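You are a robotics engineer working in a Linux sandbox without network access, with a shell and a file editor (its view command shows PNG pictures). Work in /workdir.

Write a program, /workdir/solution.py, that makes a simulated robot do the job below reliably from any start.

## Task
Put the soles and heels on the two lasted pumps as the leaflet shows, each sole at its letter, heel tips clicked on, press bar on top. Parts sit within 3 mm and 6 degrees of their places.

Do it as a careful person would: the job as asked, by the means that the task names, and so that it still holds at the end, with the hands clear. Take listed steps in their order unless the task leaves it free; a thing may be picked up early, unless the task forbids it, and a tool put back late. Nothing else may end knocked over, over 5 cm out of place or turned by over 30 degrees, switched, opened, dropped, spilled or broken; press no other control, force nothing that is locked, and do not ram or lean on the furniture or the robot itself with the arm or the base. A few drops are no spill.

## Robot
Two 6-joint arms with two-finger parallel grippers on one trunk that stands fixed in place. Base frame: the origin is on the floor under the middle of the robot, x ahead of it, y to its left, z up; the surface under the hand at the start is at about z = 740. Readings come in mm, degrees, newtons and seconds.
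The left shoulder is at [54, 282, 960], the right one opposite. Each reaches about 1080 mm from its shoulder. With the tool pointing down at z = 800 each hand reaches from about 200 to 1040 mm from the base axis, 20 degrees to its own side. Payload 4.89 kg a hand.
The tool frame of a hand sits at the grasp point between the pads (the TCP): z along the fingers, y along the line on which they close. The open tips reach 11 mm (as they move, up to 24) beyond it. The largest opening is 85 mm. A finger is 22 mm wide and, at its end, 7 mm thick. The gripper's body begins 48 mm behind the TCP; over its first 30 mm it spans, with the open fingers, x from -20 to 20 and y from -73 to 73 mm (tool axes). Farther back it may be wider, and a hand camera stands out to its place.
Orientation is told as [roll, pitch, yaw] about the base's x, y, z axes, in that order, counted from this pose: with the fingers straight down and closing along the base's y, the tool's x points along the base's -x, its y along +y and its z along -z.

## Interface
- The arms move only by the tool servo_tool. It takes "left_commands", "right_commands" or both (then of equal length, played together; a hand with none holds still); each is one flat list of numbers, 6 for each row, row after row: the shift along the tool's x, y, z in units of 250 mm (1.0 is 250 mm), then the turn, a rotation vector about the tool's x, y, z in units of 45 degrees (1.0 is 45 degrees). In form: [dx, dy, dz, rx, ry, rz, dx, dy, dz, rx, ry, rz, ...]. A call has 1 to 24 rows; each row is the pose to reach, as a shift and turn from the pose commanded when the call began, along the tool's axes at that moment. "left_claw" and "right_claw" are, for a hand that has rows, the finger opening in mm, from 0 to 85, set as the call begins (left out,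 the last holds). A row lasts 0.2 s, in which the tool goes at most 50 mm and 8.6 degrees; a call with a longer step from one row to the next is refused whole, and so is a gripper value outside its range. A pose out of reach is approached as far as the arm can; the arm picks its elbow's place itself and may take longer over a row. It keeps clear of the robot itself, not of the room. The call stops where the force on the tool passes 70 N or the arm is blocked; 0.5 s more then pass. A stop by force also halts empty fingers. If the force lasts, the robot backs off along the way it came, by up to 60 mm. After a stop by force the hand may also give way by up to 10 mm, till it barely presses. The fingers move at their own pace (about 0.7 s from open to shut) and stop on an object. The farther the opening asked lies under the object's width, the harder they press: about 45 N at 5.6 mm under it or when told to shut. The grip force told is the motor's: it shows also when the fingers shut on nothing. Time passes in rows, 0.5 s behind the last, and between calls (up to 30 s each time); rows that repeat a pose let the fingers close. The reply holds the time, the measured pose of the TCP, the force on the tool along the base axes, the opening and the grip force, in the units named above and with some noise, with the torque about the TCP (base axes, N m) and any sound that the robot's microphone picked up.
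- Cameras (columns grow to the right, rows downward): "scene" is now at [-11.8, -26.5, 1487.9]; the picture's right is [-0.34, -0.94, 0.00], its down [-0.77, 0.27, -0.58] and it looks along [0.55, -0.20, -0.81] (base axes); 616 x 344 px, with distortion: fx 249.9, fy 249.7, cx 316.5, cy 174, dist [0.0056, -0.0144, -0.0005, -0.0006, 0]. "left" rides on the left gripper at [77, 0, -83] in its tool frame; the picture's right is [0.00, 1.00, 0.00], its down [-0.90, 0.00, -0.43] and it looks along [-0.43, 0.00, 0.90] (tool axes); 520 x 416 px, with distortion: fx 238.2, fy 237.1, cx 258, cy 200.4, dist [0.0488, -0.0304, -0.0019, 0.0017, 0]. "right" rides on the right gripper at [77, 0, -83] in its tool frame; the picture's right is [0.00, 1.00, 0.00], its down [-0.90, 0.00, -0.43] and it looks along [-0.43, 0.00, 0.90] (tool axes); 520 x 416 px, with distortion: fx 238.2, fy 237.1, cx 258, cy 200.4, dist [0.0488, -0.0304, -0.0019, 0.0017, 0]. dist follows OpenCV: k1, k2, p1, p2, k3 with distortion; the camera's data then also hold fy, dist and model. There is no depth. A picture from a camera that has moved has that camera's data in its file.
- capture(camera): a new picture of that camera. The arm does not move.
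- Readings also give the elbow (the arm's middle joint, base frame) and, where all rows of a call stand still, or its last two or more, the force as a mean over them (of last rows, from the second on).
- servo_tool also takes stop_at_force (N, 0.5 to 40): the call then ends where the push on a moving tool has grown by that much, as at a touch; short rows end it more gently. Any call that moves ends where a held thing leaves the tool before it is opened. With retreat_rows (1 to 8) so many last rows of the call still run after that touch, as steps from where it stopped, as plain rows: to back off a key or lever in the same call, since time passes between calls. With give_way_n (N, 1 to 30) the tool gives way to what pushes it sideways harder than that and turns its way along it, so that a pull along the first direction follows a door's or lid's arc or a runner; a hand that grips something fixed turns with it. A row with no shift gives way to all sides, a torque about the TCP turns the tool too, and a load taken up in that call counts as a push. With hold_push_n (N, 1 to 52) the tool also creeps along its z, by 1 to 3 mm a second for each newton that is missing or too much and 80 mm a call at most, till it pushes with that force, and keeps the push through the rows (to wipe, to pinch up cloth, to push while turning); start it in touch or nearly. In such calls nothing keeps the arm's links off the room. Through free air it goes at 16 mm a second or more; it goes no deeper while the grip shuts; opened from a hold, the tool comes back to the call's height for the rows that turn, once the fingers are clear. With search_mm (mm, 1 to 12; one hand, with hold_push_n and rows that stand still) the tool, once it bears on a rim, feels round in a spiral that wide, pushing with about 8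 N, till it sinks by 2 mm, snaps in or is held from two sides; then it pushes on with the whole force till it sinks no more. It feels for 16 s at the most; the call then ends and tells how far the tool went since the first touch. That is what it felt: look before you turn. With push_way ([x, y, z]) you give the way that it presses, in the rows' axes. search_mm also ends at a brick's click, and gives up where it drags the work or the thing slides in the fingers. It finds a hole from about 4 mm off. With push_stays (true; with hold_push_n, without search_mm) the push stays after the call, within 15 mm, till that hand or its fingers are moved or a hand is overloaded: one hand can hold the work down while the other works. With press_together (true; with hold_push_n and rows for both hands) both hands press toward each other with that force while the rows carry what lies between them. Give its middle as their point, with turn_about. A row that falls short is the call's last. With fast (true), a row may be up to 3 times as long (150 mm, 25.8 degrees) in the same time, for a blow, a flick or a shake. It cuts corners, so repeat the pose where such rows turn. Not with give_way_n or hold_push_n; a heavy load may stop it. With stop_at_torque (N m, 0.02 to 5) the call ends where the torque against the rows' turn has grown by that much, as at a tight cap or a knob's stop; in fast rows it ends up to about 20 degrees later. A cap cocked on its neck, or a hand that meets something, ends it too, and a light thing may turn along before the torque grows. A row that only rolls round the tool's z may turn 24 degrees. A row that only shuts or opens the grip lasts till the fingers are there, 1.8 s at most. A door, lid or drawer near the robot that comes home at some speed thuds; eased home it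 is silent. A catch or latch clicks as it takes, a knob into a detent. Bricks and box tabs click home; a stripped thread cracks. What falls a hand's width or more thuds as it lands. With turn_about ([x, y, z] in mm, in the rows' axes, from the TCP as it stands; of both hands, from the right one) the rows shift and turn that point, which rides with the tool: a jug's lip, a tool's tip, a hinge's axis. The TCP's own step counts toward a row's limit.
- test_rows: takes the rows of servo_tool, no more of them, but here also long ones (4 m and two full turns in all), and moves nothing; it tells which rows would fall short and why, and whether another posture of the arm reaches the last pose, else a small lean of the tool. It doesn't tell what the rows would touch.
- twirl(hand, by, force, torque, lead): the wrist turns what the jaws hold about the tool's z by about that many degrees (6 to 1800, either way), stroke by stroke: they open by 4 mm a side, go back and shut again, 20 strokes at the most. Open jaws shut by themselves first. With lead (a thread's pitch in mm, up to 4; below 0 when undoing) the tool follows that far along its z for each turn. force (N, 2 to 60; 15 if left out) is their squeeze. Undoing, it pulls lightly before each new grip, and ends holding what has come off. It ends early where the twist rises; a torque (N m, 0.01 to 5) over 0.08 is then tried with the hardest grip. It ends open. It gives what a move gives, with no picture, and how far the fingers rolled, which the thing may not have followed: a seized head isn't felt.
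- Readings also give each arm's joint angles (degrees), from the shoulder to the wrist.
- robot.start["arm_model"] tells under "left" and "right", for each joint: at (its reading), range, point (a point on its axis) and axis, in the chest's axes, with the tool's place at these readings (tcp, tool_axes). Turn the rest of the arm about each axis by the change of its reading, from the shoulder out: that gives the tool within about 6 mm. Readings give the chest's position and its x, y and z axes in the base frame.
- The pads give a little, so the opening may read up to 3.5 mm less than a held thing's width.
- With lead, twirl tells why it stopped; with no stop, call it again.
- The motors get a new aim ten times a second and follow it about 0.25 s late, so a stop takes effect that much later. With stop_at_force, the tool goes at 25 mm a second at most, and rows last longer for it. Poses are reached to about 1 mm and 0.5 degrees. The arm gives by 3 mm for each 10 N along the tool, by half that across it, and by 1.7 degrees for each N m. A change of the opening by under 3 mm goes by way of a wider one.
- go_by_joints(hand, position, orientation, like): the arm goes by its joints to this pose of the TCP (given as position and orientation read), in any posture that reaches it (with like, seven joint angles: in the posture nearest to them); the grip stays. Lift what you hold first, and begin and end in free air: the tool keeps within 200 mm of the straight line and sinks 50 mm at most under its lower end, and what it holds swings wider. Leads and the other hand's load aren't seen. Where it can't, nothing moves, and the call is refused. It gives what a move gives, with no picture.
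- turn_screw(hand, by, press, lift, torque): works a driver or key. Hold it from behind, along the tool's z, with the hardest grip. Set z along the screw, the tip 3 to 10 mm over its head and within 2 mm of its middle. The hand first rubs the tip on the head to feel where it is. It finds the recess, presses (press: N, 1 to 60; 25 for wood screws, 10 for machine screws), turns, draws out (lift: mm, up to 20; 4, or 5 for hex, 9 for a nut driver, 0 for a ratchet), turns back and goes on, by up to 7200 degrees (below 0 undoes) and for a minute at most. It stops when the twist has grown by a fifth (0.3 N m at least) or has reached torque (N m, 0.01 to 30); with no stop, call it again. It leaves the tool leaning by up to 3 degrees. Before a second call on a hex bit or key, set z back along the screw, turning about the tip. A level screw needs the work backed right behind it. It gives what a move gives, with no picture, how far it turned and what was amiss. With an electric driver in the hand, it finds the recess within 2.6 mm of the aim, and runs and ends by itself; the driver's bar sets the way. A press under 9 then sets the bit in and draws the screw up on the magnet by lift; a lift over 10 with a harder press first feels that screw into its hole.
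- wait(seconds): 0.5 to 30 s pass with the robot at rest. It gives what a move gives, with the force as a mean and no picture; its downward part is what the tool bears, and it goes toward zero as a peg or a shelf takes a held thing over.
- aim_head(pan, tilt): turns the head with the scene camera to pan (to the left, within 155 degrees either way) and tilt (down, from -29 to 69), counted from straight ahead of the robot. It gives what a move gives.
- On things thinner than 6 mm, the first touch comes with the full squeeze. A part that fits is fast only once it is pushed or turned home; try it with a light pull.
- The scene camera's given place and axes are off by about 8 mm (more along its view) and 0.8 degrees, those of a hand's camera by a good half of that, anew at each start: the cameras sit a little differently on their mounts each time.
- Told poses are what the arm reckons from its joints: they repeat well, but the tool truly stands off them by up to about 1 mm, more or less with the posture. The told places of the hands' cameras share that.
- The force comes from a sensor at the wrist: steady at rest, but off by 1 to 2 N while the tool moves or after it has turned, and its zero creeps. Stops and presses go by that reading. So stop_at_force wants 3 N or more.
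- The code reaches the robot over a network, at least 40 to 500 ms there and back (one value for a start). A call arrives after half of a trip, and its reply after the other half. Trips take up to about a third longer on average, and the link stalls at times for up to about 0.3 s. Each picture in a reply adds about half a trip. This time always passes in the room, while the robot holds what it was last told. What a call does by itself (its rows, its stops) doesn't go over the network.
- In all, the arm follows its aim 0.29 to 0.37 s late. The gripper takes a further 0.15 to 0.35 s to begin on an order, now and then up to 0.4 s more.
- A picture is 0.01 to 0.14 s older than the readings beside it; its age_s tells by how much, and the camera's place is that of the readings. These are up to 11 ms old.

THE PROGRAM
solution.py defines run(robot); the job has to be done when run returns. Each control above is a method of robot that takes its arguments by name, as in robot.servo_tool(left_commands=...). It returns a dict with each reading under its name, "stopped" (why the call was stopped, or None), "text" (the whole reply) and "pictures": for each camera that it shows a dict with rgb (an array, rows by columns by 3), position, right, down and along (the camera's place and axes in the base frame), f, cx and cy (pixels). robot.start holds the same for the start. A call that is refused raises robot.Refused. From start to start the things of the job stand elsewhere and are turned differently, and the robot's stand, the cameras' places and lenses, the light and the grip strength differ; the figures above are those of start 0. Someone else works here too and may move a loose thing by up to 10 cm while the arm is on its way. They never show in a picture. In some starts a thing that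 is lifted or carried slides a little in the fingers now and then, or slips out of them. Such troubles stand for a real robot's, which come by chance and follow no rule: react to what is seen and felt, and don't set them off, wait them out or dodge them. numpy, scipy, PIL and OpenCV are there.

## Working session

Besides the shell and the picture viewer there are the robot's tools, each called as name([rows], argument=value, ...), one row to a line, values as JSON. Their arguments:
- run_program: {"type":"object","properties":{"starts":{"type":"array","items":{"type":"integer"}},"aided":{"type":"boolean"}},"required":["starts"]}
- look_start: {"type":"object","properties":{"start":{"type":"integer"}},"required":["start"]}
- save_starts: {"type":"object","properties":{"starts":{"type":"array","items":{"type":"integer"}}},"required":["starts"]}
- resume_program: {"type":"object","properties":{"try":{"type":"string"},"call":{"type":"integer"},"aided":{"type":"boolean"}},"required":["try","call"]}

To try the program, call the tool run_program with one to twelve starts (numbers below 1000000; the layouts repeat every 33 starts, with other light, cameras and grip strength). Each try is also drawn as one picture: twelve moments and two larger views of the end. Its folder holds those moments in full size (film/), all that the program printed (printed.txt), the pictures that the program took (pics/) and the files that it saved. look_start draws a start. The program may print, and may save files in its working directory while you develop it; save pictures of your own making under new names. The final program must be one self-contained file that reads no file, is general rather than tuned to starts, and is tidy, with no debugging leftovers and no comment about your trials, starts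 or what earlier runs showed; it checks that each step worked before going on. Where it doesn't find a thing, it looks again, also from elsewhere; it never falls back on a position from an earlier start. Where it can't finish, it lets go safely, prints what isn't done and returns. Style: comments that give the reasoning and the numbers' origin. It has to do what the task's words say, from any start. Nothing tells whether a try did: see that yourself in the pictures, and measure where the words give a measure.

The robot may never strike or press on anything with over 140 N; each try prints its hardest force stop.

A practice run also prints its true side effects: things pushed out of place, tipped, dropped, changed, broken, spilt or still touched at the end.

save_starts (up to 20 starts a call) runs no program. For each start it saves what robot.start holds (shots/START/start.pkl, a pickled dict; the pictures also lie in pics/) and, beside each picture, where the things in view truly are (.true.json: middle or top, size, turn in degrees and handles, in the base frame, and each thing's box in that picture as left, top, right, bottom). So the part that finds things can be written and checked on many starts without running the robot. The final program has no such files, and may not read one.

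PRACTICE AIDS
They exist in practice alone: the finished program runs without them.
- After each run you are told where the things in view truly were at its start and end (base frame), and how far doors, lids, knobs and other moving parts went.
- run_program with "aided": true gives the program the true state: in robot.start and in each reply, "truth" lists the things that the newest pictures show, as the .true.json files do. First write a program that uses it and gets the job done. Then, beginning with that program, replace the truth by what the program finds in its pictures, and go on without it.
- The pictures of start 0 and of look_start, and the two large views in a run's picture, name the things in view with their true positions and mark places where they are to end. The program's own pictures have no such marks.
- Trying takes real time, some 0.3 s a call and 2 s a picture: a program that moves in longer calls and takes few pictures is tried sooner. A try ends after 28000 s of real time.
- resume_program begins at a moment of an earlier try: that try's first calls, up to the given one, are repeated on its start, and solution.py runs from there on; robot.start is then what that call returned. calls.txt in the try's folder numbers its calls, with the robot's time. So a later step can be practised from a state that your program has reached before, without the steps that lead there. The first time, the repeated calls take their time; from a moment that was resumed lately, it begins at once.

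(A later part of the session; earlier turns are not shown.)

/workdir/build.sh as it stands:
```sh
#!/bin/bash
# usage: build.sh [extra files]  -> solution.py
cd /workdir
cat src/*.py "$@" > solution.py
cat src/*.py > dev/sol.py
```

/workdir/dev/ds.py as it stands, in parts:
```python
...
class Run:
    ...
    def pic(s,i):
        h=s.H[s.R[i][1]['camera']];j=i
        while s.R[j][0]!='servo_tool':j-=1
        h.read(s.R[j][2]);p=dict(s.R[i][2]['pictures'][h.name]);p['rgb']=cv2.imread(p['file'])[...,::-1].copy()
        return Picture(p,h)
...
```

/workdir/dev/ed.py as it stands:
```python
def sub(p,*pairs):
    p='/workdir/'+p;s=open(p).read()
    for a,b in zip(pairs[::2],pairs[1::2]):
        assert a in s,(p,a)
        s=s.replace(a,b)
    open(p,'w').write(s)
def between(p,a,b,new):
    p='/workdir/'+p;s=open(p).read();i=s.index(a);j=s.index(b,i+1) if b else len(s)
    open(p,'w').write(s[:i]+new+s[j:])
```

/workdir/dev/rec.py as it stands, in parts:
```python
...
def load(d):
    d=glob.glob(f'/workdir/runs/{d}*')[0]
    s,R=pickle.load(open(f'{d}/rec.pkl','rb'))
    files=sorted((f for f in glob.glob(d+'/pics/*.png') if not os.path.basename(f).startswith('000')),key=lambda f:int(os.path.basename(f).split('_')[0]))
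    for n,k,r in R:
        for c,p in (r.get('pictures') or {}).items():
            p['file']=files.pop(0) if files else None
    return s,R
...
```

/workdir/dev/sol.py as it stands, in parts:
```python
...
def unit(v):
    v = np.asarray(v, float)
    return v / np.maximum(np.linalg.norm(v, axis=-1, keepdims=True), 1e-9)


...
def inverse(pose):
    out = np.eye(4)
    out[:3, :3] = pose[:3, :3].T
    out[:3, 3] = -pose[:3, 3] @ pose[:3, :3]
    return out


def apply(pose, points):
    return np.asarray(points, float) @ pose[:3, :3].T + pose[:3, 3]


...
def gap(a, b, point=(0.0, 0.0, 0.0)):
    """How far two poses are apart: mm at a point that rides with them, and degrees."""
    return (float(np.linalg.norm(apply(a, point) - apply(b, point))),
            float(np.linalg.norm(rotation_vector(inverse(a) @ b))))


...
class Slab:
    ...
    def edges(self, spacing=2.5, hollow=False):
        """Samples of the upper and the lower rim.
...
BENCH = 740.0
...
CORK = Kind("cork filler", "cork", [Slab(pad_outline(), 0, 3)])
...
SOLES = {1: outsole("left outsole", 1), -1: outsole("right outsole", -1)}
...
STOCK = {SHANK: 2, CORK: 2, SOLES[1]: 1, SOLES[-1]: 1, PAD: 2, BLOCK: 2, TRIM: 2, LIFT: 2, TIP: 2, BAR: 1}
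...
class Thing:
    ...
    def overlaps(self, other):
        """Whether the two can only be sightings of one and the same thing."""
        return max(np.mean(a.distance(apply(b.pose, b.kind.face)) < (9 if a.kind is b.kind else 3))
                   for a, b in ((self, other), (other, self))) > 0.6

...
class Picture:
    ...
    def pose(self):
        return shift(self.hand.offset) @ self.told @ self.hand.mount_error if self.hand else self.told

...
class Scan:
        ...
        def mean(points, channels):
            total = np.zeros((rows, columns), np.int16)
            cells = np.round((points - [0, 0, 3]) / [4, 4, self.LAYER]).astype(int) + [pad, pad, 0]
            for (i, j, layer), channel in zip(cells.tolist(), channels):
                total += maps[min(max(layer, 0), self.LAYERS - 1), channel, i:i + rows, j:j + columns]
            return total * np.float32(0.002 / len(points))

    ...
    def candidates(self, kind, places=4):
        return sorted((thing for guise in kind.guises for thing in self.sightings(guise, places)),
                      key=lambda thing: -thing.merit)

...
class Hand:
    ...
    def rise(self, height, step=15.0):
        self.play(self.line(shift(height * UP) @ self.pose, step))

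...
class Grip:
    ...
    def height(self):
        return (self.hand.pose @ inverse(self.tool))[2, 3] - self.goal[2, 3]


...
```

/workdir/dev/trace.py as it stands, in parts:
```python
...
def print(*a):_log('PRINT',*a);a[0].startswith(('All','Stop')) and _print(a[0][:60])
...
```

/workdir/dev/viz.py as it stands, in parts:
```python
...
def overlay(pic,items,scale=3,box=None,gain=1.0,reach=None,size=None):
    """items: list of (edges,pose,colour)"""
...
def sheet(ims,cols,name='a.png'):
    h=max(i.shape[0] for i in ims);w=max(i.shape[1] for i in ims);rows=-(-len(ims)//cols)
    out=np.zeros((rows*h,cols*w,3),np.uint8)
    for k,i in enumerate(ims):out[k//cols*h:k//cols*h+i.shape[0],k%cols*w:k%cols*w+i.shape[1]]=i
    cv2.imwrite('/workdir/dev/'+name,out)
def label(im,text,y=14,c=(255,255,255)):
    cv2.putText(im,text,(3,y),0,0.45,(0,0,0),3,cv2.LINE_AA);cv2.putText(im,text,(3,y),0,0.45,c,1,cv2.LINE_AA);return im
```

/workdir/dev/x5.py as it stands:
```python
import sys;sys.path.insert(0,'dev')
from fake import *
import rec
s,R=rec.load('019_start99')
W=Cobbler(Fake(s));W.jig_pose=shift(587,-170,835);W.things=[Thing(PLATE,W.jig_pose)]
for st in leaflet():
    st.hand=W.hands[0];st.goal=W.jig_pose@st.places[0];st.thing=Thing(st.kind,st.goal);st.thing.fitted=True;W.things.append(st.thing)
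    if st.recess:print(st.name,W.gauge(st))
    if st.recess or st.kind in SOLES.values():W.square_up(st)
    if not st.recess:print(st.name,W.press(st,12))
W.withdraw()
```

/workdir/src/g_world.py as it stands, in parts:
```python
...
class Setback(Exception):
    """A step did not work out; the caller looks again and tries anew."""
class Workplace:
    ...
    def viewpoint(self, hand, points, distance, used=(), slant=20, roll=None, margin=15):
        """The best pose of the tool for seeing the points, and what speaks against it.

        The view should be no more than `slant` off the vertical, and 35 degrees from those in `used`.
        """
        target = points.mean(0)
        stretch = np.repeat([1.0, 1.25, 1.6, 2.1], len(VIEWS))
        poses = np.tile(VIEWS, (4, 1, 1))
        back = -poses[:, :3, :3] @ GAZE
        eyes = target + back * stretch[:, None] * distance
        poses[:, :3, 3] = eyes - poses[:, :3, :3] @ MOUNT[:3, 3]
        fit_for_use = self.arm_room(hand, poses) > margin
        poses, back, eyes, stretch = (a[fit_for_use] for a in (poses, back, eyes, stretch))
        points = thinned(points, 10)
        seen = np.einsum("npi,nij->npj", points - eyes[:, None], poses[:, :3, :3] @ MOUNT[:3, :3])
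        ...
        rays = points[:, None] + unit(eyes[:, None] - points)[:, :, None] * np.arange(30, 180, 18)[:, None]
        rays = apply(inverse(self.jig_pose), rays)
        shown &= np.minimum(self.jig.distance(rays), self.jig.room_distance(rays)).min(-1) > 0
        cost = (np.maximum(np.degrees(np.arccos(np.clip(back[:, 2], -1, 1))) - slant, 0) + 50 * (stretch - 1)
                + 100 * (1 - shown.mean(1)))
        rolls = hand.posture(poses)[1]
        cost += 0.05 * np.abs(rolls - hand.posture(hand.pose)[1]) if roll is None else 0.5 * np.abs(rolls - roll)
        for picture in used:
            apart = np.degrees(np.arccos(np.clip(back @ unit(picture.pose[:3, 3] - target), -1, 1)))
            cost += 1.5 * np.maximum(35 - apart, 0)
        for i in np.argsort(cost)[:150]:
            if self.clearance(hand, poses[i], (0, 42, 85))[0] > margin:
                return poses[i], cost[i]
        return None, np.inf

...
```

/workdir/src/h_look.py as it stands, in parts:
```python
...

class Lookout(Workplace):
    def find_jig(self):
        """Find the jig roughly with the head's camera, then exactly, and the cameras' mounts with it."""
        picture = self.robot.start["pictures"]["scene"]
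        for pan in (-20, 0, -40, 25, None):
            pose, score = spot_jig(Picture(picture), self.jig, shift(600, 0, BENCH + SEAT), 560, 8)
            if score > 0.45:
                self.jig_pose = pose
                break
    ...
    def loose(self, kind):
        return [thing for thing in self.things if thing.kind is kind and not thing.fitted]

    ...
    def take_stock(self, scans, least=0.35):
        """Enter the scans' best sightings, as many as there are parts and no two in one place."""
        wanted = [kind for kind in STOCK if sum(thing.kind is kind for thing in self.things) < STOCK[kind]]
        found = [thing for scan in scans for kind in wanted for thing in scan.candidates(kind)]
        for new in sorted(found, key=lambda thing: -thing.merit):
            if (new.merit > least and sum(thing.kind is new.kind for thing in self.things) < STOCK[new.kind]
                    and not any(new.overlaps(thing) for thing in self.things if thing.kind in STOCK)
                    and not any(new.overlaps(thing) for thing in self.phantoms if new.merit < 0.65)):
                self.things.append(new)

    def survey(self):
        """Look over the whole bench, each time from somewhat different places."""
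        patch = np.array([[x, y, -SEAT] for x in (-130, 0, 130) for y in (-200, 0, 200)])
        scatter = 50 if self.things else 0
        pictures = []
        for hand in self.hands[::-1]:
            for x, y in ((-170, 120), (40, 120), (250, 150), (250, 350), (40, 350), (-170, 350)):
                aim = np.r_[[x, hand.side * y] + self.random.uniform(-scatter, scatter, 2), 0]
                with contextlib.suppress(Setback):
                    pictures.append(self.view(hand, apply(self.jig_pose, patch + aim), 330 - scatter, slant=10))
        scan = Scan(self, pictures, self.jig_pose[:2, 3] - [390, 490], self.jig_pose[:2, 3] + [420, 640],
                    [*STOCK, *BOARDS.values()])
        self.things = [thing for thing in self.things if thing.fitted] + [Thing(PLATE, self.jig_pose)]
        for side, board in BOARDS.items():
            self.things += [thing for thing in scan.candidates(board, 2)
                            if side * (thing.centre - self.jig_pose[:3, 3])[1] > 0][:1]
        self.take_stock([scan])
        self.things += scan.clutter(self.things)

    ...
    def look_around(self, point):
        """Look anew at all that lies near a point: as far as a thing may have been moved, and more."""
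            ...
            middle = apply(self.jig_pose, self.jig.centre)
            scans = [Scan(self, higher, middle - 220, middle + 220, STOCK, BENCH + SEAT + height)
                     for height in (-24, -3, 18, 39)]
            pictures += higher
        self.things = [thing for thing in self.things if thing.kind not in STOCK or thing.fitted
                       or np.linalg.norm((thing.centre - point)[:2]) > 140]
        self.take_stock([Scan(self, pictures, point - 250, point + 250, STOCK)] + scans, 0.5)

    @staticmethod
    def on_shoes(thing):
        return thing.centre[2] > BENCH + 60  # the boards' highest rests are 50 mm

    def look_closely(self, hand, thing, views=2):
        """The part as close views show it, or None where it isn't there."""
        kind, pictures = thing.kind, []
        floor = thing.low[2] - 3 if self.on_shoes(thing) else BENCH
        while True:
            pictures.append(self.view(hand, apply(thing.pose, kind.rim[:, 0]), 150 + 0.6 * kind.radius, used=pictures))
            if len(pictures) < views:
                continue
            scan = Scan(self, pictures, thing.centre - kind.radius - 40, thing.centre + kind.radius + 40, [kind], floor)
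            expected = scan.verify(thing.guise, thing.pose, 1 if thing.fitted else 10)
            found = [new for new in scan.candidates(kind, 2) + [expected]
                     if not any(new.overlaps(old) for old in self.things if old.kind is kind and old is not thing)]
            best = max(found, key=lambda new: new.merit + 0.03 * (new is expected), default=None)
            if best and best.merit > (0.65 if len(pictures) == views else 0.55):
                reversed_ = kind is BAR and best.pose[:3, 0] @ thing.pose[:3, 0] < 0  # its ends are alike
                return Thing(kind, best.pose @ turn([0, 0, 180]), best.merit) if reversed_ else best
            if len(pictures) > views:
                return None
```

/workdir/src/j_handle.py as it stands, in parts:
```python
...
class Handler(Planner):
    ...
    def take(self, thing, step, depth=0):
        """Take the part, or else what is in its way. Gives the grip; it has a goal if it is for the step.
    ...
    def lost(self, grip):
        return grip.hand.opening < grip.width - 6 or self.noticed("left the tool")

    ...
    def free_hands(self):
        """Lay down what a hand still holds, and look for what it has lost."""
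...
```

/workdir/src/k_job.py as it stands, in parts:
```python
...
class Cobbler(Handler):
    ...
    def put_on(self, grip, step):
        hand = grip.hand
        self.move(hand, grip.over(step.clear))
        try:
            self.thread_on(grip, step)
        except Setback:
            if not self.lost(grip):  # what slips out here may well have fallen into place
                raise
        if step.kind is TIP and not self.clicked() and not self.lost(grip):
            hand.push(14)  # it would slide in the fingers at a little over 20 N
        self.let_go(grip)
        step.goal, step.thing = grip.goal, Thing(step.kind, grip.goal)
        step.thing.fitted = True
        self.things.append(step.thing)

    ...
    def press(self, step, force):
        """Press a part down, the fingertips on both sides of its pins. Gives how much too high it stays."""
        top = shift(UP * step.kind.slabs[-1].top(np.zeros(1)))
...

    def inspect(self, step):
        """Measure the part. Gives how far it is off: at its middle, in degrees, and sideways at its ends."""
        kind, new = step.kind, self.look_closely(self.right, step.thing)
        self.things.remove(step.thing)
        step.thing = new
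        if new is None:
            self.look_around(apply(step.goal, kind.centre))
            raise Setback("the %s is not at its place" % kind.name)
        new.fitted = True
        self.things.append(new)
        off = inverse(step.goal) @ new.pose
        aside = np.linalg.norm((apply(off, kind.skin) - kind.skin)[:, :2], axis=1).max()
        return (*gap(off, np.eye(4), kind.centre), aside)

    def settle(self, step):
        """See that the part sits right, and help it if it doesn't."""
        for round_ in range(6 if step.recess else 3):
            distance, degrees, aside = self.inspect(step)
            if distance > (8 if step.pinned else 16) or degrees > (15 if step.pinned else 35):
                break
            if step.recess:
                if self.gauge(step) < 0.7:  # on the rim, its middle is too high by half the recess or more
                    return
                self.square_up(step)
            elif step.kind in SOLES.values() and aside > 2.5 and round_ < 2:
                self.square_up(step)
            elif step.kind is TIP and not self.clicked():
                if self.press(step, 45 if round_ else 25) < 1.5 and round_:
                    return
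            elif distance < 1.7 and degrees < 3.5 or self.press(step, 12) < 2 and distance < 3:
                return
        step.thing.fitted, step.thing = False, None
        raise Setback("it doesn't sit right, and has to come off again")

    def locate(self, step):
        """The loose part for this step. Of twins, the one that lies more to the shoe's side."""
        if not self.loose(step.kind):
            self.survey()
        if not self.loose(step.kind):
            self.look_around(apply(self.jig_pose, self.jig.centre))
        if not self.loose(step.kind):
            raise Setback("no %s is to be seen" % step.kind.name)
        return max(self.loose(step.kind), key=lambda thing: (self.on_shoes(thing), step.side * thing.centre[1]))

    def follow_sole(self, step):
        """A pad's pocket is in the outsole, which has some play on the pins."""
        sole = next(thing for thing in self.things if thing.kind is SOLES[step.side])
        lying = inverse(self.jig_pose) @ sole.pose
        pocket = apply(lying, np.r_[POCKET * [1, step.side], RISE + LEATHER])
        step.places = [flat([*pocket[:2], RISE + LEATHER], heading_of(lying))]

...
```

View /workdir/dev/a.png

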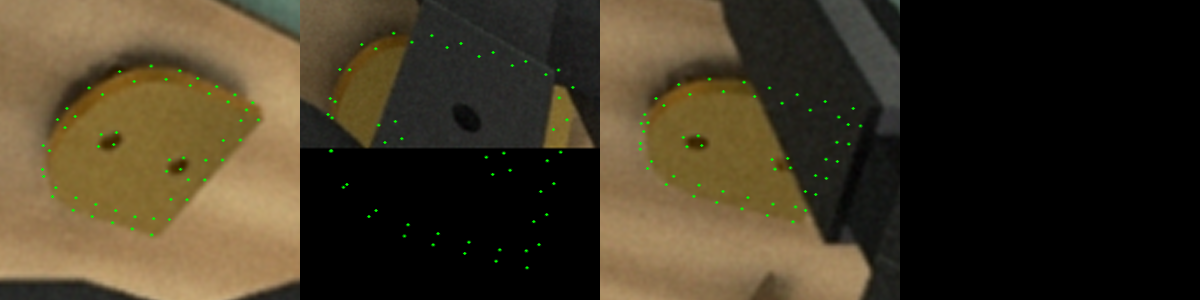

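```bash
cd /workdir; python3 - <<'E'
import sys;sys.path.insert(0,'dev')
from ed import *
sub('src/g_world.py','''        The view should be no more than `slant` off the vertical, and 35 degrees from those in `used`.
        """
        target = points.mean(0)
''','''        The view should be no more than `slant` off the vertical, and 35 degrees from those in `used`:
        across a long thing, since its edges look the same from anywhere along them.
        """
        target = points.mean(0)
        _, sizes, axes = np.linalg.svd(points - target, full_matrices=False)
        crosswise = np.eye(3) - np.outer(axes[0], axes[0]) * (1 - sizes[1] / sizes[0])
''','''            apart = np.degrees(np.arccos(np.clip(back @ unit(picture.pose[:3, 3] - target), -1, 1)))
''','''            apart = np.degrees(np.linalg.norm((back - unit(picture.pose[:3, 3] - target)) @ crosswise, axis=1))
''')
between('src/h_look.py','''        wanted = [kind for kind in STOCK''','    def survey','''        found = [thing for kind in STOCK for thing in self.loose(kind) if thing.merit < SURE]
        self.things = [thing for thing in self.things if thing not in found]
        wanted = [kind for kind in STOCK if sum(thing.kind is kind for thing in self.things) < STOCK[kind]]
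        found += [thing for scan in scans for kind in wanted for thing in scan.candidates(kind) if thing.merit > least]
        for new in sorted(found, key=lambda thing: -thing.merit):
            if (sum(thing.kind is new.kind for thing in self.things) < STOCK[new.kind]
                    and not any(new.overlaps(thing) for thing in self.things if thing.kind in STOCK)
                    and not any(new.overlaps(thing) for thing in self.phantoms if new.merit < SURE)):
                self.things.append(new)

''')
sub('src/h_look.py','''class Lookout(Workplace):''','''SURE = 0.65  # a shape fitted to the wrong thing gets a merit of under 0.6, on the right one about 0.9


class Lookout(Workplace):''',
'''            best = max(found, key=lambda new: new.merit + 0.03 * (new is expected), default=None)
            if best and best.merit > (0.65 if len(pictures) == views else 0.55):
''','''            favour = 0.1 if thing.fitted else 0.03  # a recess's outline rivals that of its part
            best = max(found, key=lambda new: new.merit + favour * (new is expected), default=None)
            if best and best.merit > (SURE if len(pictures) == views else 0.57):
''')
sub('src/k_job.py','''            if not self.lost(grip):  # what slips out here may well have fallen into place
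                raise
''','''            if not self.lost(grip):  # what slips out here may well have fallen into place
                hand.rise(step.clear - grip.height(), 5)
                raise
''',
'''        """Measure the part. Gives how far it is off: at its middle, in degrees, and sideways at its ends."""''',
'''        """Measure the part. Gives how far it is off: in height, in degrees, and sideways at its ends."""''',
'''        return (*gap(off, np.eye(4), kind.centre), aside)
''','''        return (apply(off, kind.centre) - kind.centre)[2], gap(off, np.eye(4))[1], aside
''',
'''            distance, degrees, aside = self.inspect(step)
            if distance > (8 if step.pinned else 16) or degrees > (15 if step.pinned else 35):
                break
''','''            height, degrees, aside = self.inspect(step)
            if not self.nearly_on(step, step.thing):
                break
''',
'''            elif distance < 1.7 and degrees < 3.5 or self.press(step, 12) < 2 and distance < 3:
''','''            elif (height < 1.7 and degrees < 3.5 or self.press(step, 12) < 2) and aside < 3.5:
''',
'''    def settle(self, step):''','''    @staticmethod
    def nearly_on(step, thing):
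        """Whether pushing and pressing can bring the part home from where it is."""
        aside = np.linalg.norm((thing.centre - apply(step.goal, step.kind.centre))[:2])
        return aside < (7 if step.pinned else 16) and gap(thing.pose, step.goal)[1] < (15 if step.pinned else 35)

    def settle(self, step):''')
between('src/k_job.py','    def locate(self','    def follow_sole','''    def uncover(self):
        """Move aside an outsole that has room under it for a part, and look there."""
        raised = [sole for kind in SOLES.values() for sole in self.loose(kind) if sole.centre[2] > BENCH + 10]
        if raised:
            sole = max(raised, key=lambda sole: sole.centre[2])
            self.take(sole, None)
            self.free_hands()
            self.look_around(sole.centre)

    def locate(self, step):
        """The loose part for this step. Of twins, the one that lies more to the shoe's side."""
        on_jig = functools.partial(self.look_around, apply(self.jig_pose, self.jig.centre))
        for search in () if self.loose(step.kind) else (self.survey, on_jig, self.uncover, self.uncover):
            search()
            if any(thing.merit > SURE for thing in self.loose(step.kind)):
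                break
        if not self.loose(step.kind):
            raise Setback("no %s is to be seen" % step.kind.name)
        return max(self.loose(step.kind),
                   key=lambda thing: (thing.merit > SURE, self.on_shoes(thing), step.side * thing.centre[1]))

''')
E
grep -n "def do" -A18 src/k_job.py
```

```text
189:    def do(self, step):
190-        if step.kind is PAD:
191-            self.follow_sole(step)
192-        for _ in range(12):
193-            try:
194-                self.free_hands()
195-                if not step.thing:
196-                    grip = self.take(self.locate(step), step)
197-                    if grip.goal is None:  # it was only to be moved
198-                        continue
199-                    self.put_on(grip, step)
200-                self.settle(step)
201-                return
202-            except Setback as trouble:
203-                print("%s: %s" % (step.name, trouble))
204-        raise Setback("no success with the " + step.name)
205-
206-    def withdraw(self):
207-        """Leave the hands empty and clear of the work."""
```

```bash
cd /workdir; python3 - <<'E'
import sys;sys.path.insert(0,'dev')
from ed import *
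sub('src/k_job.py','and aside < 3.5:','and aside < 5:',
'''                    grip = self.take(self.locate(step), step)
''','''                    grip = self.fetch(step)
''',
'''    def follow_sole(self''','''    def fetch(self, step):
        try:
            return self.take(self.locate(step), step)
        except Setback:
            for thing in self.loose(step.kind):  # what won't come off again is given another chance
                if step.goal is not None and self.on_shoes(thing) and self.nearly_on(step, thing):
                    step.thing, thing.fitted = thing, True
            raise

    def follow_sole(self''')
import json,glob
for s in range(33):
    seen={}
    for f in glob.glob(f'/workdir/shots/{s}/pics/*.true.json'):
        d=json.load(open(f))
        for t in (d if isinstance(d,list) else d.get('things',d)):seen[(t['name'],tuple(t['centre']))]=t
    o=[(t['name'],t['centre'],t['tilt']) for t in seen.values() if t.get('tilt',0)>(22 if 'shank' in t['name'] else 15)]
    if o:print(s,o)
E
./build.sh dev/trace.py;  cat > dev/y3.py <<'E'
from ds import *
r=Run('017_start65');ims=[]
for e in pickle.load(open(f'/workdir/runs/{r.d}/sights.pkl','rb')):
    if 'cork' in e['kind']:
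        p=r.pic(e['pics'][0]);ims.append(label(overlay(p,[(CORK.edges[::9],p.tool@inverse(e['tool']),(0,255,0))],size=(350,300)),str(e['from'])))
sheet(ims,4)
E
OMP_NUM_THREADS=1 timeout 500 python3 dev/y3.py;  OMP_NUM_THREADS=1 timeout 500 python3 dev/x5.py | tail -1
```

```text
1 [('right outsole', [661.0, -405.0, 752.0], 16)]
6 [('steel shank', [497.0, -406.0, 754.0], 23)]
7 [('left outsole', [591.0, 17.0, 755.0], 16)]
12 [('steel shank', [741.0, -666.0, 747.0], 90)]
13 [('right outsole', [645.0, -358.0, 755.0], 16)]
14 [('steel shank', [436.0, 178.0, 750.0], 102), ('left outsole', [493.0, 32.0, 751.0], 22)]
17 [('cork filler', [653.0, -543.0, 758.0], 24)]
20 [('left outsole', [602.0, -166.0, 767.0], 37)]
28 [('left outsole', [440.0, 95.0, 758.0], 19)]
31 [('right outsole', [507.0, -296.0, 753.0], 19)]
32 [('steel shank', [763.0, -74.0, 747.0], 90), ('cork filler', [717.0, -536.0, 751.0], 170)]
press bar -2.0
```

View /workdir/dev/a.png

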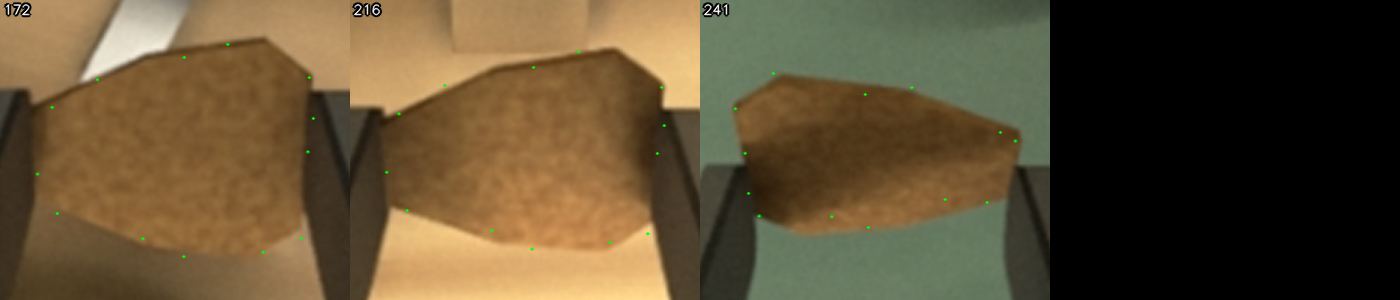

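run_program(starts=[133,137,141,142,143,145,146,148,149,155,159,160], aided=true)

```text
start 133: the program ran to its end; ended at 1413 s after 710 calls; force stops 0; side effects: none; picture: runs/022_start133/film.png
truly, at the start (base frame, mm): steel shank middle [511.0, 149.0, 758.0], turned 178.0 degrees; cork filler middle [688.0, 64.0, 755.0], turned -90.0 degrees; left outsole middle [638.0, -13.0, 774.0], turned -90.0 degrees; grip pad middle [766.0, 65.0, 756.0], turned -90.0 degrees; heel block middle [337.0, 21.0, 748.0], turned -96.0 degrees; heel trim middle [595.0, 142.0, 756.0], turned -90.0 degrees; heel lift middle [560.0, 227.0, 746.0], turned -180.0 degrees; steel shank middle [462.0, -511.0, 752.0], turned 169.0 degrees; cork filler middle [694.0, -545.0, 755.0], turned -92.0 degrees; right outsole middle [661.0, -405.0, 752.0], turned -83.0 degrees; grip pad middle [772.0, -548.0, 756.0], turned -92.0 degrees; heel block middle [525.0, -645.0, 754.0], turned 74.0 degrees; heel trim middle [599.0, -620.0, 756.0], turned -92.0 degrees; heel lift middle [875.0, -593.0, 746.0], turned 164.0 degrees; press bar middle [404.0, -104.0, 758.0], turned 90.0 degrees; heel tip middle [763.0, 143.0, 758.0], turned -90.0 degrees
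truly, at the end (base frame, mm): left outsole middle [682.0, -157.0, 855.0], turned -90.0 degrees; grip pad middle [750.0, -158.0, 876.0], turned -91.0 degrees; heel block middle [587.0, -164.0, 846.0], turned -90.0 degrees; heel trim middle [587.0, -164.0, 856.0], turned -90.0 degrees; heel lift middle [587.0, -163.0, 864.0], turned -90.0 degrees; right outsole middle [682.0, -282.0, 855.0], turned -90.0 degrees; grip pad middle [751.0, -283.0, 876.0], turned -91.0 degrees; heel block middle [587.0, -276.0, 846.0], turned -90.0 degrees; heel trim middle [587.0, -275.0, 856.0], turned -90.0 degrees; heel lift middle [587.0, -276.0, 864.0], turned -90.0 degrees; press bar middle [750.0, -220.0, 897.0], turned -90.0 degrees; heel tip middle [587.0, -164.0, 874.0], turned -90.0 degrees; heel tip middle [587.0, -276.0, 874.0], turned -90.0 degrees; black polish tin middle [513.0, 385.0, 751.0], turned -90.0 degrees
All parts are on.

start 137: the program ran to its end; ended at 979 s after 508 calls; force stops 0; side effects: none; picture: runs/022_start137/film.png
truly, at the start (base frame, mm): steel shank middle [510.0, -49.0, 753.0], turned -117.0 degrees; cork filler middle [786.0, -27.0, 755.0], turned -88.0 degrees; left outsole middle [737.0, -105.0, 774.0], turned -88.0 degrees; grip pad middle [864.0, -25.0, 756.0], turned -88.0 degrees; heel block middle [414.0, 57.0, 748.0], turned -169.0 degrees; heel trim middle [692.0, 49.0, 756.0], turned -88.0 degrees; heel lift middle [674.0, -19.0, 752.0], turned -21.0 degrees; steel shank middle [527.0, -712.0, 752.0], turned 78.0 degrees; cork filler middle [757.0, -606.0, 755.0], turned -77.0 degrees; right outsole middle [690.0, -543.0, 774.0], turned -77.0 degrees; grip pad middle [833.0, -588.0, 756.0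], turned -77.0 degrees; heel block middle [768.0, -710.0, 754.0], turned 62.0 degrees; heel trim middle [685.0, -703.0, 756.0], turned -77.0 degrees; heel lift middle [467.0, -615.0, 746.0], turned 73.0 degrees; press bar middle [393.0, -353.0, 758.0], turned -45.0 degrees; heel tip middle [860.0, 53.0, 758.0], turned -88.0 degrees
truly, at the end (base frame, mm): steel shank middle [637.0, -264.0, 850.0], turned -89.0 degrees; left outsole middle [682.0, -257.0, 855.0], turned -90.0 degrees; grip pad middle [750.0, -257.0, 876.0], turned -89.0 degrees; heel block middle [586.0, -263.0, 846.0], turned -89.0 degrees; heel trim middle [587.0, -263.0, 856.0], turned -90.0 degrees; heel lift middle [674.0, -19.0, 752.0], turned -21.0 degrees; right outsole middle [682.0, -383.0, 855.0], turned -90.0 degrees; grip pad middle [750.0, -382.0, 876.0], turned -90.0 degrees; heel block middle [587.0, -375.0, 846.0], turned -90.0 degrees; heel trim middle [685.0, -703.0, 756.0], turned -77.0 degrees; heel lift middle [467.0, -615.0, 746.0], turned 73.0 degrees; press bar middle [393.0, -353.0, 758.0], turned -45.0 degrees; heel tip middle [860.0, 53.0, 758.0], turned -88.0 degrees; heel tip middle [848.0, -665.0, 758.0], turned -77.0 degrees
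Stopped: no success with the heel trim on pump R. Not done:

start 141: the program ran to its end; ended at 1171 s after 675 calls; force stops 0; side effects: none; picture: runs/022_start141/film.png
truly, at the start (base frame, mm): steel shank middle [458.0, 166.0, 753.0], turned -160.0 degrees; cork filler middle [692.0, 66.0, 755.0], turned -89.0 degrees; left outsole middle [587.0, 43.0, 763.0], turned -10.0 degrees; grip pad middle [770.0, 67.0, 756.0], turned -89.0 degrees; heel block middle [408.0, -198.0, 748.0], turned 130.0 degrees; heel trim middle [599.0, 142.0, 756.0], turned -89.0 degrees; heel lift middle [816.0, 247.0, 746.0], turned 97.0 degrees; steel shank middle [531.0, -658.0, 752.0], turned -101.0 degrees; cork filler middle [693.0, -509.0, 755.0], turned -90.0 degrees; right outsole middle [583.0, -428.0, 773.0], turned -81.0 degrees; grip pad middle [771.0, -509.0, 756.0], turned -90.0 degrees; heel block middle [409.0, -564.0, 748.0], turned -170.0 degrees; heel trim middle [601.0, -587.0, 756.0], turned -90.0 degrees; heel lift middle [521.0, -559.0, 752.0], turned -43.0 degrees; press bar middle [481.0, -220.0, 758.0], turned -90.0 degrees; heel tip middle [767.0, 145.0, 758.0], turned -89.0 degrees
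truly, at the end (base frame, mm): left outsole middle [681.0, -157.0, 855.0], turned -90.0 degrees; grip pad middle [750.0, -157.0, 876.0], turned -90.0 degrees; heel block middle [586.0, -164.0, 846.0], turned -90.0 degrees; heel trim middle [587.0, -276.0, 856.0], turned -90.0 degrees; heel lift middle [587.0, -163.0, 864.0], turned -90.0 degrees; right outsole middle [682.0, -282.0, 855.0], turned -90.0 degrees; grip pad middle [750.0, -282.0, 876.0], turned -90.0 degrees; heel block middle [586.0, -276.0, 846.0], turned -90.0 degrees; heel trim middle [587.0, -164.0, 856.0], turned -90.0 degrees; heel lift middle [587.0, -276.0, 864.0], turned -90.0 degrees; press bar middle [751.0, -221.0, 897.0], turned -90.0 degrees; heel tip middle [587.0, -164.0, 874.0], turned -89.0 degrees; heel tip middle [587.0, -276.0, 874.0], turned -90.0 degrees; black polish tin middle [513.0, 385.0, 751.0], turned -90.0 degrees
All parts are on.

start 142: the program ran to its end; ended at 1771 s after 818 calls; force stops 0; side effects: none; picture: runs/022_start142/film.png
truly, at the start (base frame, mm): steel shank middle [706.0, 115.0, 758.0], turned -74.0 degrees; cork filler middle [766.0, 95.0, 755.0], turned -88.0 degrees; left outsole middle [718.0, 16.0, 774.0], turned -88.0 degrees; grip pad middle [844.0, 98.0, 756.0], turned -88.0 degrees; heel block middle [543.0, 100.0, 752.0], turned -2.0 degrees; heel trim middle [670.0, 169.0, 756.0], turned -88.0 degrees; heel lift middle [353.0, 89.0, 746.0], turned 43.0 degrees; steel shank middle [611.0, -658.0, 752.0], turned 76.0 degrees; cork filler middle [697.0, -504.0, 755.0], turned -89.0 degrees; right outsole middle [645.0, -427.0, 774.0], turned -89.0 degrees; grip pad middle [775.0, -503.0, 756.0], turned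 -89.0 degrees; heel block middle [328.0, -362.0, 748.0], turned -82.0 degrees; heel trim middle [606.0, -583.0, 756.0], turned -89.0 degrees; heel lift middle [327.0, -473.0, 746.0], turned -61.0 degrees; press bar middle [462.0, -215.0, 758.0], turned -84.0 degrees; heel tip middle [838.0, 176.0, 758.0], turned -88.0 degrees
truly, at the end (base frame, mm): left outsole middle [682.0, -157.0, 855.0], turned -90.0 degrees; grip pad middle [750.0, -158.0, 876.0], turned -90.0 degrees; heel block middle [586.0, -164.0, 846.0], turned -89.0 degrees; heel trim middle [587.0, -164.0, 856.0], turned -90.0 degrees; heel lift middle [587.0, -164.0, 864.0], turned -90.0 degrees; right outsole middle [682.0, -284.0, 855.0], turned -90.0 degrees; grip pad middle [751.0, -284.0, 876.0], turned -91.0 degrees; heel block middle [586.0, -276.0, 846.0], turned -90.0 degrees; heel trim middle [587.0, -276.0, 856.0], turned -91.0 degrees; heel lift middle [587.0, -276.0, 864.0], turned -90.0 degrees; press bar middle [750.0, -220.0, 897.0], turned -90.0 degrees; heel tip middle [587.0, -164.0, 874.0], turned -91.0 degrees; heel tip middle [587.0, -276.0, 874.0], turned -90.0 degrees; black polish tin middle [513.0, 385.0, 751.0], turned -90.0 degrees
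All parts are on.

start 143: the program ran to its end; ended at 1401 s after 718 calls; force stops 0; side effects: none; picture: runs/022_start143/film.png
truly, at the start (base frame, mm): steel shank middle [698.0, 133.0, 758.0], turned -3.0 degrees; cork filler middle [693.0, 67.0, 755.0], turned -85.0 degrees; left outsole middle [642.0, -8.0, 774.0], turned -90.0 degrees; grip pad middle [771.0, 69.0, 756.0], turned -90.0 degrees; heel block middle [325.0, 88.0, 748.0], turned -85.0 degrees; heel trim middle [601.0, 147.0, 756.0], turned -90.0 degrees; heel lift middle [945.0, 74.0, 746.0], turned 60.0 degrees; steel shank middle [389.0, -416.0, 752.0], turned 10.0 degrees; cork filler middle [666.0, -533.0, 755.0], turned -93.0 degrees; right outsole middle [619.0, -453.0, 774.0], turned -93.0 degrees; grip pad middle [744.0, -537.0, 756.0], turned -93.0 degrees; heel block middle [443.0, -592.0, 753.0], turned 25.0 degrees; heel trim middle [569.0, -606.0, 756.0], turned -93.0 degrees; heel lift middle [881.0, -472.0, 746.0], turned 65.0 degrees; press bar middle [480.0, -227.0, 758.0], turned -95.0 degrees; heel tip middle [769.0, 147.0, 758.0], turned -90.0 degrees
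truly, at the end (base frame, mm): left outsole middle [682.0, -158.0, 855.0], turned -90.0 degrees; grip pad middle [750.0, -158.0, 876.0], turned -90.0 degrees; heel block middle [587.0, -164.0, 846.0], turned -90.0 degrees; heel trim middle [587.0, -164.0, 856.0], turned -89.0 degrees; heel lift middle [586.0, -164.0, 864.0], turned -90.0 degrees; right outsole middle [682.0, -284.0, 855.0], turned -90.0 degrees; grip pad middle [750.0, -283.0, 876.0], turned -91.0 degrees; heel block middle [586.0, -276.0, 846.0], turned -90.0 degrees; heel trim middle [587.0, -276.0, 856.0], turned -90.0 degrees; heel lift middle [587.0, -276.0, 864.0], turned -89.0 degrees; press bar middle [750.0, -220.0, 897.0], turned -90.0 degrees; heel tip middle [587.0, -164.0, 874.0], turned -90.0 degrees; heel tip middle [587.0, -276.0, 874.0], turned -90.0 degrees; black polish tin middle [513.0, 385.0, 751.0], turned -90.0 degrees
All parts are on.

start 145: the program ran to its end; ended at 1102 s after 602 calls; force stops 0; side effects: none; picture: runs/022_start145/film.png
truly, at the start (base frame, mm): steel shank middle [723.0, 117.0, 758.0], turned -90.0 degrees; cork filler middle [746.0, 84.0, 755.0], turned -100.0 degrees; left outsole middle [683.0, 17.0, 774.0], turned -100.0 degrees; grip pad middle [823.0, 71.0, 756.0], turned -100.0 degrees; heel block middle [350.0, -40.0, 748.0], turned -23.0 degrees; heel trim middle [668.0, 177.0, 756.0], turned -100.0 degrees; heel lift middle [452.0, 101.0, 746.0], turned 152.0 degrees; steel shank middle [586.0, -525.0, 758.0], turned -28.0 degrees; cork filler middle [693.0, -509.0, 755.0], turned -90.0 degrees; right outsole middle [645.0, -358.0, 755.0], turned -97.0 degrees; grip pad middle [771.0, -509.0, 756.0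], turned -90.0 degrees; heel trim middle [601.0, -587.0, 756.0], turned -90.0 degrees; heel lift middle [494.0, -556.0, 752.0], turned 72.0 degrees; press bar middle [439.0, -235.0, 758.0], turned -89.0 degrees; heel tip middle [833.0, 148.0, 758.0], turned -100.0 degrees; heel tip middle [769.0, -587.0, 758.0], turned -90.0 degrees
truly, at the end (base frame, mm): left outsole middle [682.0, -157.0, 855.0], turned -90.0 degrees; grip pad middle [749.0, -158.0, 876.0], turned -90.0 degrees; heel block middle [587.0, -163.0, 846.0], turned -90.0 degrees; heel trim middle [587.0, -164.0, 856.0], turned -90.0 degrees; heel lift middle [587.0, -164.0, 864.0], turned -90.0 degrees; right outsole middle [682.0, -283.0, 855.0], turned -90.0 degrees; grip pad middle [751.0, -283.0, 876.0], turned -90.0 degrees; heel block middle [586.0, -276.0, 846.0], turned -90.0 degrees; heel trim middle [587.0, -276.0, 856.0], turned -90.0 degrees; heel lift middle [587.0, -276.0, 864.0], turned -90.0 degrees; press bar middle [750.0, -220.0, 897.0], turned 90.0 degrees; heel tip middle [587.0, -164.0, 874.0], turned -90.0 degrees; heel tip middle [587.0, -276.0, 874.0], turned -90.0 degrees; black polish tin middle [513.0, 385.0, 751.0], turned -90.0 degrees
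All parts are on.

start 146: the program ran to its end; ended at 1306 s after 686 calls; force stops 0; side effects: none; picture: runs/022_start146/film.png
truly, at the start (base frame, mm): steel shank middle [436.0, 178.0, 750.0], turned -96.0 degrees; cork filler middle [660.0, 134.0, 755.0], turned -94.0 degrees; left outsole middle [493.0, 32.0, 751.0], turned 69.0 degrees; grip pad middle [738.0, 128.0, 756.0], turned -94.0 degrees; heel block middle [472.0, 233.0, 754.0], turned -72.0 degrees; heel trim middle [573.0, 218.0, 756.0], turned -94.0 degrees; heel lift middle [895.0, 148.0, 746.0], turned -95.0 degrees; steel shank middle [541.0, -511.0, 758.0], turned 77.0 degrees; cork filler middle [744.0, -445.0, 755.0], turned -90.0 degrees; right outsole middle [693.0, -368.0, 774.0], turned -90.0 degrees; grip pad middle [822.0, -446.0, 756.0], turned -90.0 degrees; heel block middle [670.0, -618.0, 748.0], turned 0.0 degrees; heel trim middle [651.0, -523.0, 756.0], turned -90.0 degrees; heel lift middle [462.0, -362.0, 746.0], turned -119.0 degrees; press bar middle [398.0, -210.0, 758.0], turned -144.0 degrees; heel tip middle [741.0, 206.0, 758.0], turned -94.0 degrees
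truly, at the end (base frame, mm): left outsole middle [682.0, -108.0, 855.0], turned -90.0 degrees; grip pad middle [751.0, -108.0, 876.0], turned -90.0 degrees; heel block middle [586.0, -114.0, 846.0], turned -90.0 degrees; heel trim middle [587.0, -114.0, 856.0], turned -90.0 degrees; heel lift middle [586.0, -114.0, 864.0], turned -90.0 degrees; right outsole middle [682.0, -233.0, 855.0], turned -90.0 degrees; grip pad middle [749.0, -233.0, 876.0], turned -89.0 degrees; heel block middle [586.0, -226.0, 846.0], turned -90.0 degrees; heel trim middle [587.0, -226.0, 856.0], turned -88.0 degrees; heel lift middle [587.0, -226.0, 864.0], turned -91.0 degrees; press bar middle [751.0, -170.0, 897.0], turned -90.0 degrees; heel tip middle [587.0, -114.0, 874.0], turned -90.0 degrees; heel tip middle [587.0, -226.0, 874.0], turned -90.0 degrees; black polish tin middle [513.0, 435.0, 751.0], turned -90.0 degrees
All parts are on.

start 148: the program ran to its end; ended at 521 s after 257 calls; force stops 0; side effects: none; picture: runs/022_start148/film.png
truly, at the start (base frame, mm): steel shank middle [699.0, 26.0, 758.0], turned -105.0 degrees; cork filler middle [744.0, -26.0, 755.0], turned -103.0 degrees; left outsole middle [741.0, -168.0, 755.0], turned -71.0 degrees; grip pad middle [820.0, -44.0, 756.0], turned -103.0 degrees; heel block middle [460.0, 74.0, 748.0], turned -126.0 degrees; heel trim middle [672.0, 70.0, 756.0], turned -103.0 degrees; heel lift middle [434.0, -64.0, 746.0], turned -14.0 degrees; steel shank middle [513.0, -625.0, 753.0], turned -118.0 degrees; cork filler middle [760.0, -625.0, 755.0], turned -98.0 degrees; right outsole middle [720.0, -542.0, 774.0], turned -98.0 degrees; grip pad middle [837.0, -635.0,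 756.0], turned -98.0 degrees; heel block middle [353.0, -725.0, 748.0], turned 163.0 degrees; heel trim middle [658.0, -690.0, 756.0], turned -98.0 degrees; heel lift middle [760.0, -731.0, 752.0], turned 176.0 degrees; press bar middle [413.0, -328.0, 758.0], turned 74.0 degrees; heel tip middle [836.0, 33.0, 758.0], turned -103.0 degrees
truly, at the end (base frame, mm): steel shank middle [637.0, -263.0, 850.0], turned -90.0 degrees; cork filler middle [750.0, -257.0, 869.0], turned -90.0 degrees; left outsole middle [741.0, -168.0, 755.0], turned -71.0 degrees; grip pad middle [820.0, -44.0, 756.0], turned -103.0 degrees; heel block middle [460.0, 74.0, 748.0], turned -126.0 degrees; heel trim middle [672.0, 70.0, 756.0], turned -103.0 degrees; heel lift middle [434.0, -64.0, 746.0], turned -14.0 degrees; steel shank middle [637.0, -376.0, 850.0], turned -90.0 degrees; cork filler middle [750.0, -382.0, 869.0], turned -91.0 degrees; right outsole middle [720.0, -542.0, 774.0], turned -98.0 degrees; grip pad middle [837.0, -635.0, 756.0], turned -98.0 degrees; heel block middle [353.0, -725.0, 748.0], turned 163.0 degrees; heel trim middle [658.0, -690.0, 756.0], turned -98.0 degrees; heel lift middle [760.0, -731.0, 752.0], turned 176.0 degrees; press bar middle [413.0, -328.0, 758.0], turned 74.0 degrees; heel tip middle [836.0, 33.0, 758.0], turned -103.0 degrees
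Stopped: no success with the left outsole on pump L. Not don

start 149: the program ran to its end; ended at 1201 s after 661 calls; force stops 0; side effects: none; picture: runs/022_start149/film.png
truly, at the start (base frame, mm): steel shank middle [424.0, 43.0, 752.0], turned -176.0 degrees; cork filler middle [777.0, 113.0, 755.0], turned -89.0 degrees; left outsole middle [728.0, 35.0, 774.0], turned -89.0 degrees; grip pad middle [855.0, 115.0, 756.0], turned -89.0 degrees; heel block middle [307.0, 86.0, 748.0], turned -16.0 degrees; heel trim middle [683.0, 189.0, 756.0], turned -89.0 degrees; heel lift middle [480.0, 192.0, 746.0], turned 78.0 degrees; steel shank middle [627.0, -591.0, 758.0], turned 147.0 degrees; cork filler middle [653.0, -543.0, 758.0], turned -90.0 degrees; right outsole middle [606.0, -460.0, 774.0], turned -93.0 degrees; grip pad middle [731.0, -543.0, 756.0], turned -93.0 degrees; heel block middle [430.0, -626.0, 753.0], turned 15.0 degrees; heel trim middle [558.0, -613.0, 756.0], turned -93.0 degrees; heel lift middle [773.0, -448.0, 751.0], turned 84.0 degrees; press bar middle [385.0, -170.0, 758.0], turned 65.0 degrees; heel tip middle [851.0, 193.0, 758.0], turned -89.0 degrees
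truly, at the end (base frame, mm): left outsole middle [682.0, -158.0, 855.0], turned -90.0 degrees; grip pad middle [749.0, -158.0, 876.0], turned -90.0 degrees; heel block middle [586.0, -164.0, 846.0], turned -90.0 degrees; heel trim middle [587.0, -164.0, 856.0], turned -90.0 degrees; heel lift middle [586.0, -164.0, 864.0], turned -90.0 degrees; right outsole middle [682.0, -282.0, 855.0], turned -90.0 degrees; grip pad middle [751.0, -282.0, 876.0], turned 89.0 degrees; heel block middle [586.0, -275.0, 846.0], turned -90.0 degrees; heel trim middle [587.0, -276.0, 856.0], turned -90.0 degrees; heel lift middle [586.0, -276.0, 864.0], turned -90.0 degrees; press bar middle [750.0, -221.0, 897.0], turned 90.0 degrees; heel tip middle [587.0, -164.0, 874.0], turned -91.0 degrees; heel tip middle [587.0, -276.0, 874.0], turned -90.0 degrees; parts board middle [603.0, -533.0, 765.0], turned -93.0 degrees; black polish tin middle [513.0, 385.0, 751.0], turned -90.0 degrees
All parts are on.

start 155: the program ran to its end; ended at 1527 s after 831 calls; force stops 0; side effects: none; picture: runs/022_start155/film.png
truly, at the start (base frame, mm): steel shank middle [459.0, 222.0, 752.0], turned -171.0 degrees; cork filler middle [693.0, 119.0, 755.0], turned -90.0 degrees; left outsole middle [610.0, 86.0, 773.0], turned -52.0 degrees; grip pad middle [771.0, 119.0, 756.0], turned -90.0 degrees; heel block middle [375.0, 40.0, 748.0], turned -108.0 degrees; heel trim middle [601.0, 197.0, 756.0], turned -90.0 degrees; heel lift middle [601.0, 284.0, 746.0], turned 27.0 degrees; steel shank middle [749.0, -311.0, 752.0], turned -87.0 degrees; cork filler middle [684.0, -448.0, 755.0], turned -89.0 degrees; right outsole middle [420.0, -358.0, 753.0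], turned 89.0 degrees; grip pad middle [762.0, -447.0, 756.0], turned -89.0 degrees; heel block middle [517.0, -577.0, 753.0], turned 134.0 degrees; heel trim middle [592.0, -527.0, 756.0], turned -89.0 degrees; heel lift middle [624.0, -608.0, 746.0], turned 52.0 degrees; press bar middle [354.0, -145.0, 758.0], turned 45.0 degrees; heel tip middle [769.0, 197.0, 758.0], turned -90.0 degrees
truly, at the end (base frame, mm): left outsole middle [682.0, -108.0, 855.0], turned -90.0 degrees; grip pad middle [750.0, -109.0, 876.0], turned -92.0 degrees; heel block middle [587.0, -115.0, 846.0], turned -90.0 degrees; heel trim middle [586.0, -114.0, 856.0], turned -88.0 degrees; heel lift middle [586.0, -114.0, 864.0], turned -90.0 degrees; right outsole middle [682.0, -234.0, 855.0], turned -90.0 degrees; grip pad middle [750.0, -234.0, 876.0], turned -91.0 degrees; heel block middle [586.0, -226.0, 846.0], turned -90.0 degrees; heel trim middle [587.0, -226.0, 856.0], turned -90.0 degrees; heel lift middle [587.0, -226.0, 864.0], turned -90.0 degrees; press bar middle [751.0, -170.0, 897.0], turned -90.0 degrees; heel tip middle [587.0, -114.0, 874.0], turned -88.0 degrees; heel tip middle [587.0, -226.0, 874.0], turned -91.0 degrees; black polish tin middle [513.0, 435.0, 751.0], turned -90.0 degrees
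All parts are on.

start 159: the program ran to its end; ended at 1086 s after 616 calls; force stops 0; side effects: none; picture: runs/022_start159/film.png
truly, at the start (base frame, mm): steel shank middle [587.0, 94.0, 758.0], turned -83.0 degrees; cork filler middle [698.0, 56.0, 755.0], turned -90.0 degrees; left outsole middle [648.0, -21.0, 774.0], turned -90.0 degrees; grip pad middle [776.0, 56.0, 756.0], turned -90.0 degrees; heel block middle [323.0, 20.0, 748.0], turned 29.0 degrees; heel trim middle [605.0, 133.0, 756.0], turned -90.0 degrees; heel lift middle [609.0, 242.0, 746.0], turned 27.0 degrees; steel shank middle [464.0, -424.0, 752.0], turned -13.0 degrees; cork filler middle [693.0, -509.0, 755.0], turned -90.0 degrees; right outsole middle [642.0, -432.0, 774.0], turned -90.0 degrees; grip pad middle [771.0, -509.0, 756.0], turned -90.0 degrees; heel block middle [751.0, -666.0, 748.0], turned -177.0 degrees; heel trim middle [601.0, -587.0, 756.0], turned -90.0 degrees; heel lift middle [578.0, -506.0, 752.0], turned -86.0 degrees; press bar middle [383.0, -228.0, 758.0], turned -129.0 degrees; heel tip middle [774.0, 134.0, 758.0], turned -90.0 degrees
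truly, at the end (base frame, mm): left outsole middle [682.0, -157.0, 855.0], turned -90.0 degrees; grip pad middle [751.0, -157.0, 876.0], turned -90.0 degrees; heel block middle [586.0, -164.0, 846.0], turned -90.0 degrees; heel trim middle [587.0, -164.0, 856.0], turned -90.0 degrees; heel lift middle [587.0, -164.0, 864.0], turned -90.0 degrees; right outsole middle [682.0, -283.0, 855.0], turned -90.0 degrees; grip pad middle [749.0, -282.0, 876.0], turned -91.0 degrees; heel block middle [586.0, -275.0, 846.0], turned -90.0 degrees; heel trim middle [587.0, -276.0, 856.0], turned -90.0 degrees; heel lift middle [587.0, -276.0, 864.0], turned -90.0 degrees; press bar middle [751.0, -220.0, 897.0], turned -90.0 degrees; heel tip middle [587.0, -164.0, 874.0], turned -90.0 degrees; heel tip middle [587.0, -276.0, 874.0], turned -89.0 degrees; black polish tin middle [513.0, 385.0, 751.0], turned -90.0 degrees
All parts are on.

start 160: the program ran to its end; ended at 1135 s after 679 calls; force stops 0; side effects: none; picture: runs/022_start160/film.png
truly, at the start (base frame, mm): steel shank middle [402.0, -92.0, 752.0], turned -170.0 degrees; cork filler middle [693.0, 119.0, 755.0], turned -90.0 degrees; left outsole middle [440.0, 95.0, 758.0], turned 115.0 degrees; grip pad middle [771.0, 119.0, 756.0], turned -90.0 degrees; heel block middle [607.0, 283.0, 748.0], turned -125.0 degrees; heel trim middle [601.0, 197.0, 756.0], turned -90.0 degrees; heel lift middle [426.0, 279.0, 746.0], turned 113.0 degrees; steel shank middle [397.0, -305.0, 752.0], turned -46.0 degrees; cork filler middle [714.0, -452.0, 755.0], turned -82.0 degrees; right outsole middle [653.0, -384.0, 774.0], turned -82.0 degrees; grip pad middle [792.0, -441.0, 756.0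], turned -82.0 degrees; heel block middle [413.0, -566.0, 748.0], turned -53.0 degrees; heel trim middle [634.0, -543.0, 756.0], turned -82.0 degrees; heel lift middle [348.0, -469.0, 746.0], turned -63.0 degrees; press bar middle [477.0, -160.0, 758.0], turned -90.0 degrees; heel tip middle [769.0, 197.0, 758.0], turned -90.0 degrees
truly, at the end (base frame, mm): left outsole middle [682.0, -107.0, 855.0], turned -90.0 degrees; grip pad middle [751.0, -108.0, 876.0], turned -91.0 degrees; heel block middle [587.0, -114.0, 846.0], turned -90.0 degrees; heel trim middle [587.0, -114.0, 856.0], turned -89.0 degrees; heel lift middle [587.0, -113.0, 864.0], turned -90.0 degrees; right outsole middle [682.0, -233.0, 855.0], turned -90.0 degrees; grip pad middle [751.0, -233.0, 876.0], turned -91.0 degrees; heel block middle [586.0, -225.0, 846.0], turned -90.0 degrees; heel trim middle [587.0, -226.0, 856.0], turned -89.0 degrees; heel lift middle [587.0, -226.0, 864.0], turned -90.0 degrees; press bar middle [751.0, -170.0, 897.0], turned -90.0 degrees; heel tip middle [587.0, -114.0, 874.0], turned -90.0 degrees; heel tip middle [587.0, -226.0, 874.0], turned -91.0 degrees; black polish tin middle [513.0, 435.0, 751.0], turned -90.0 degrees
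All parts are on.
```

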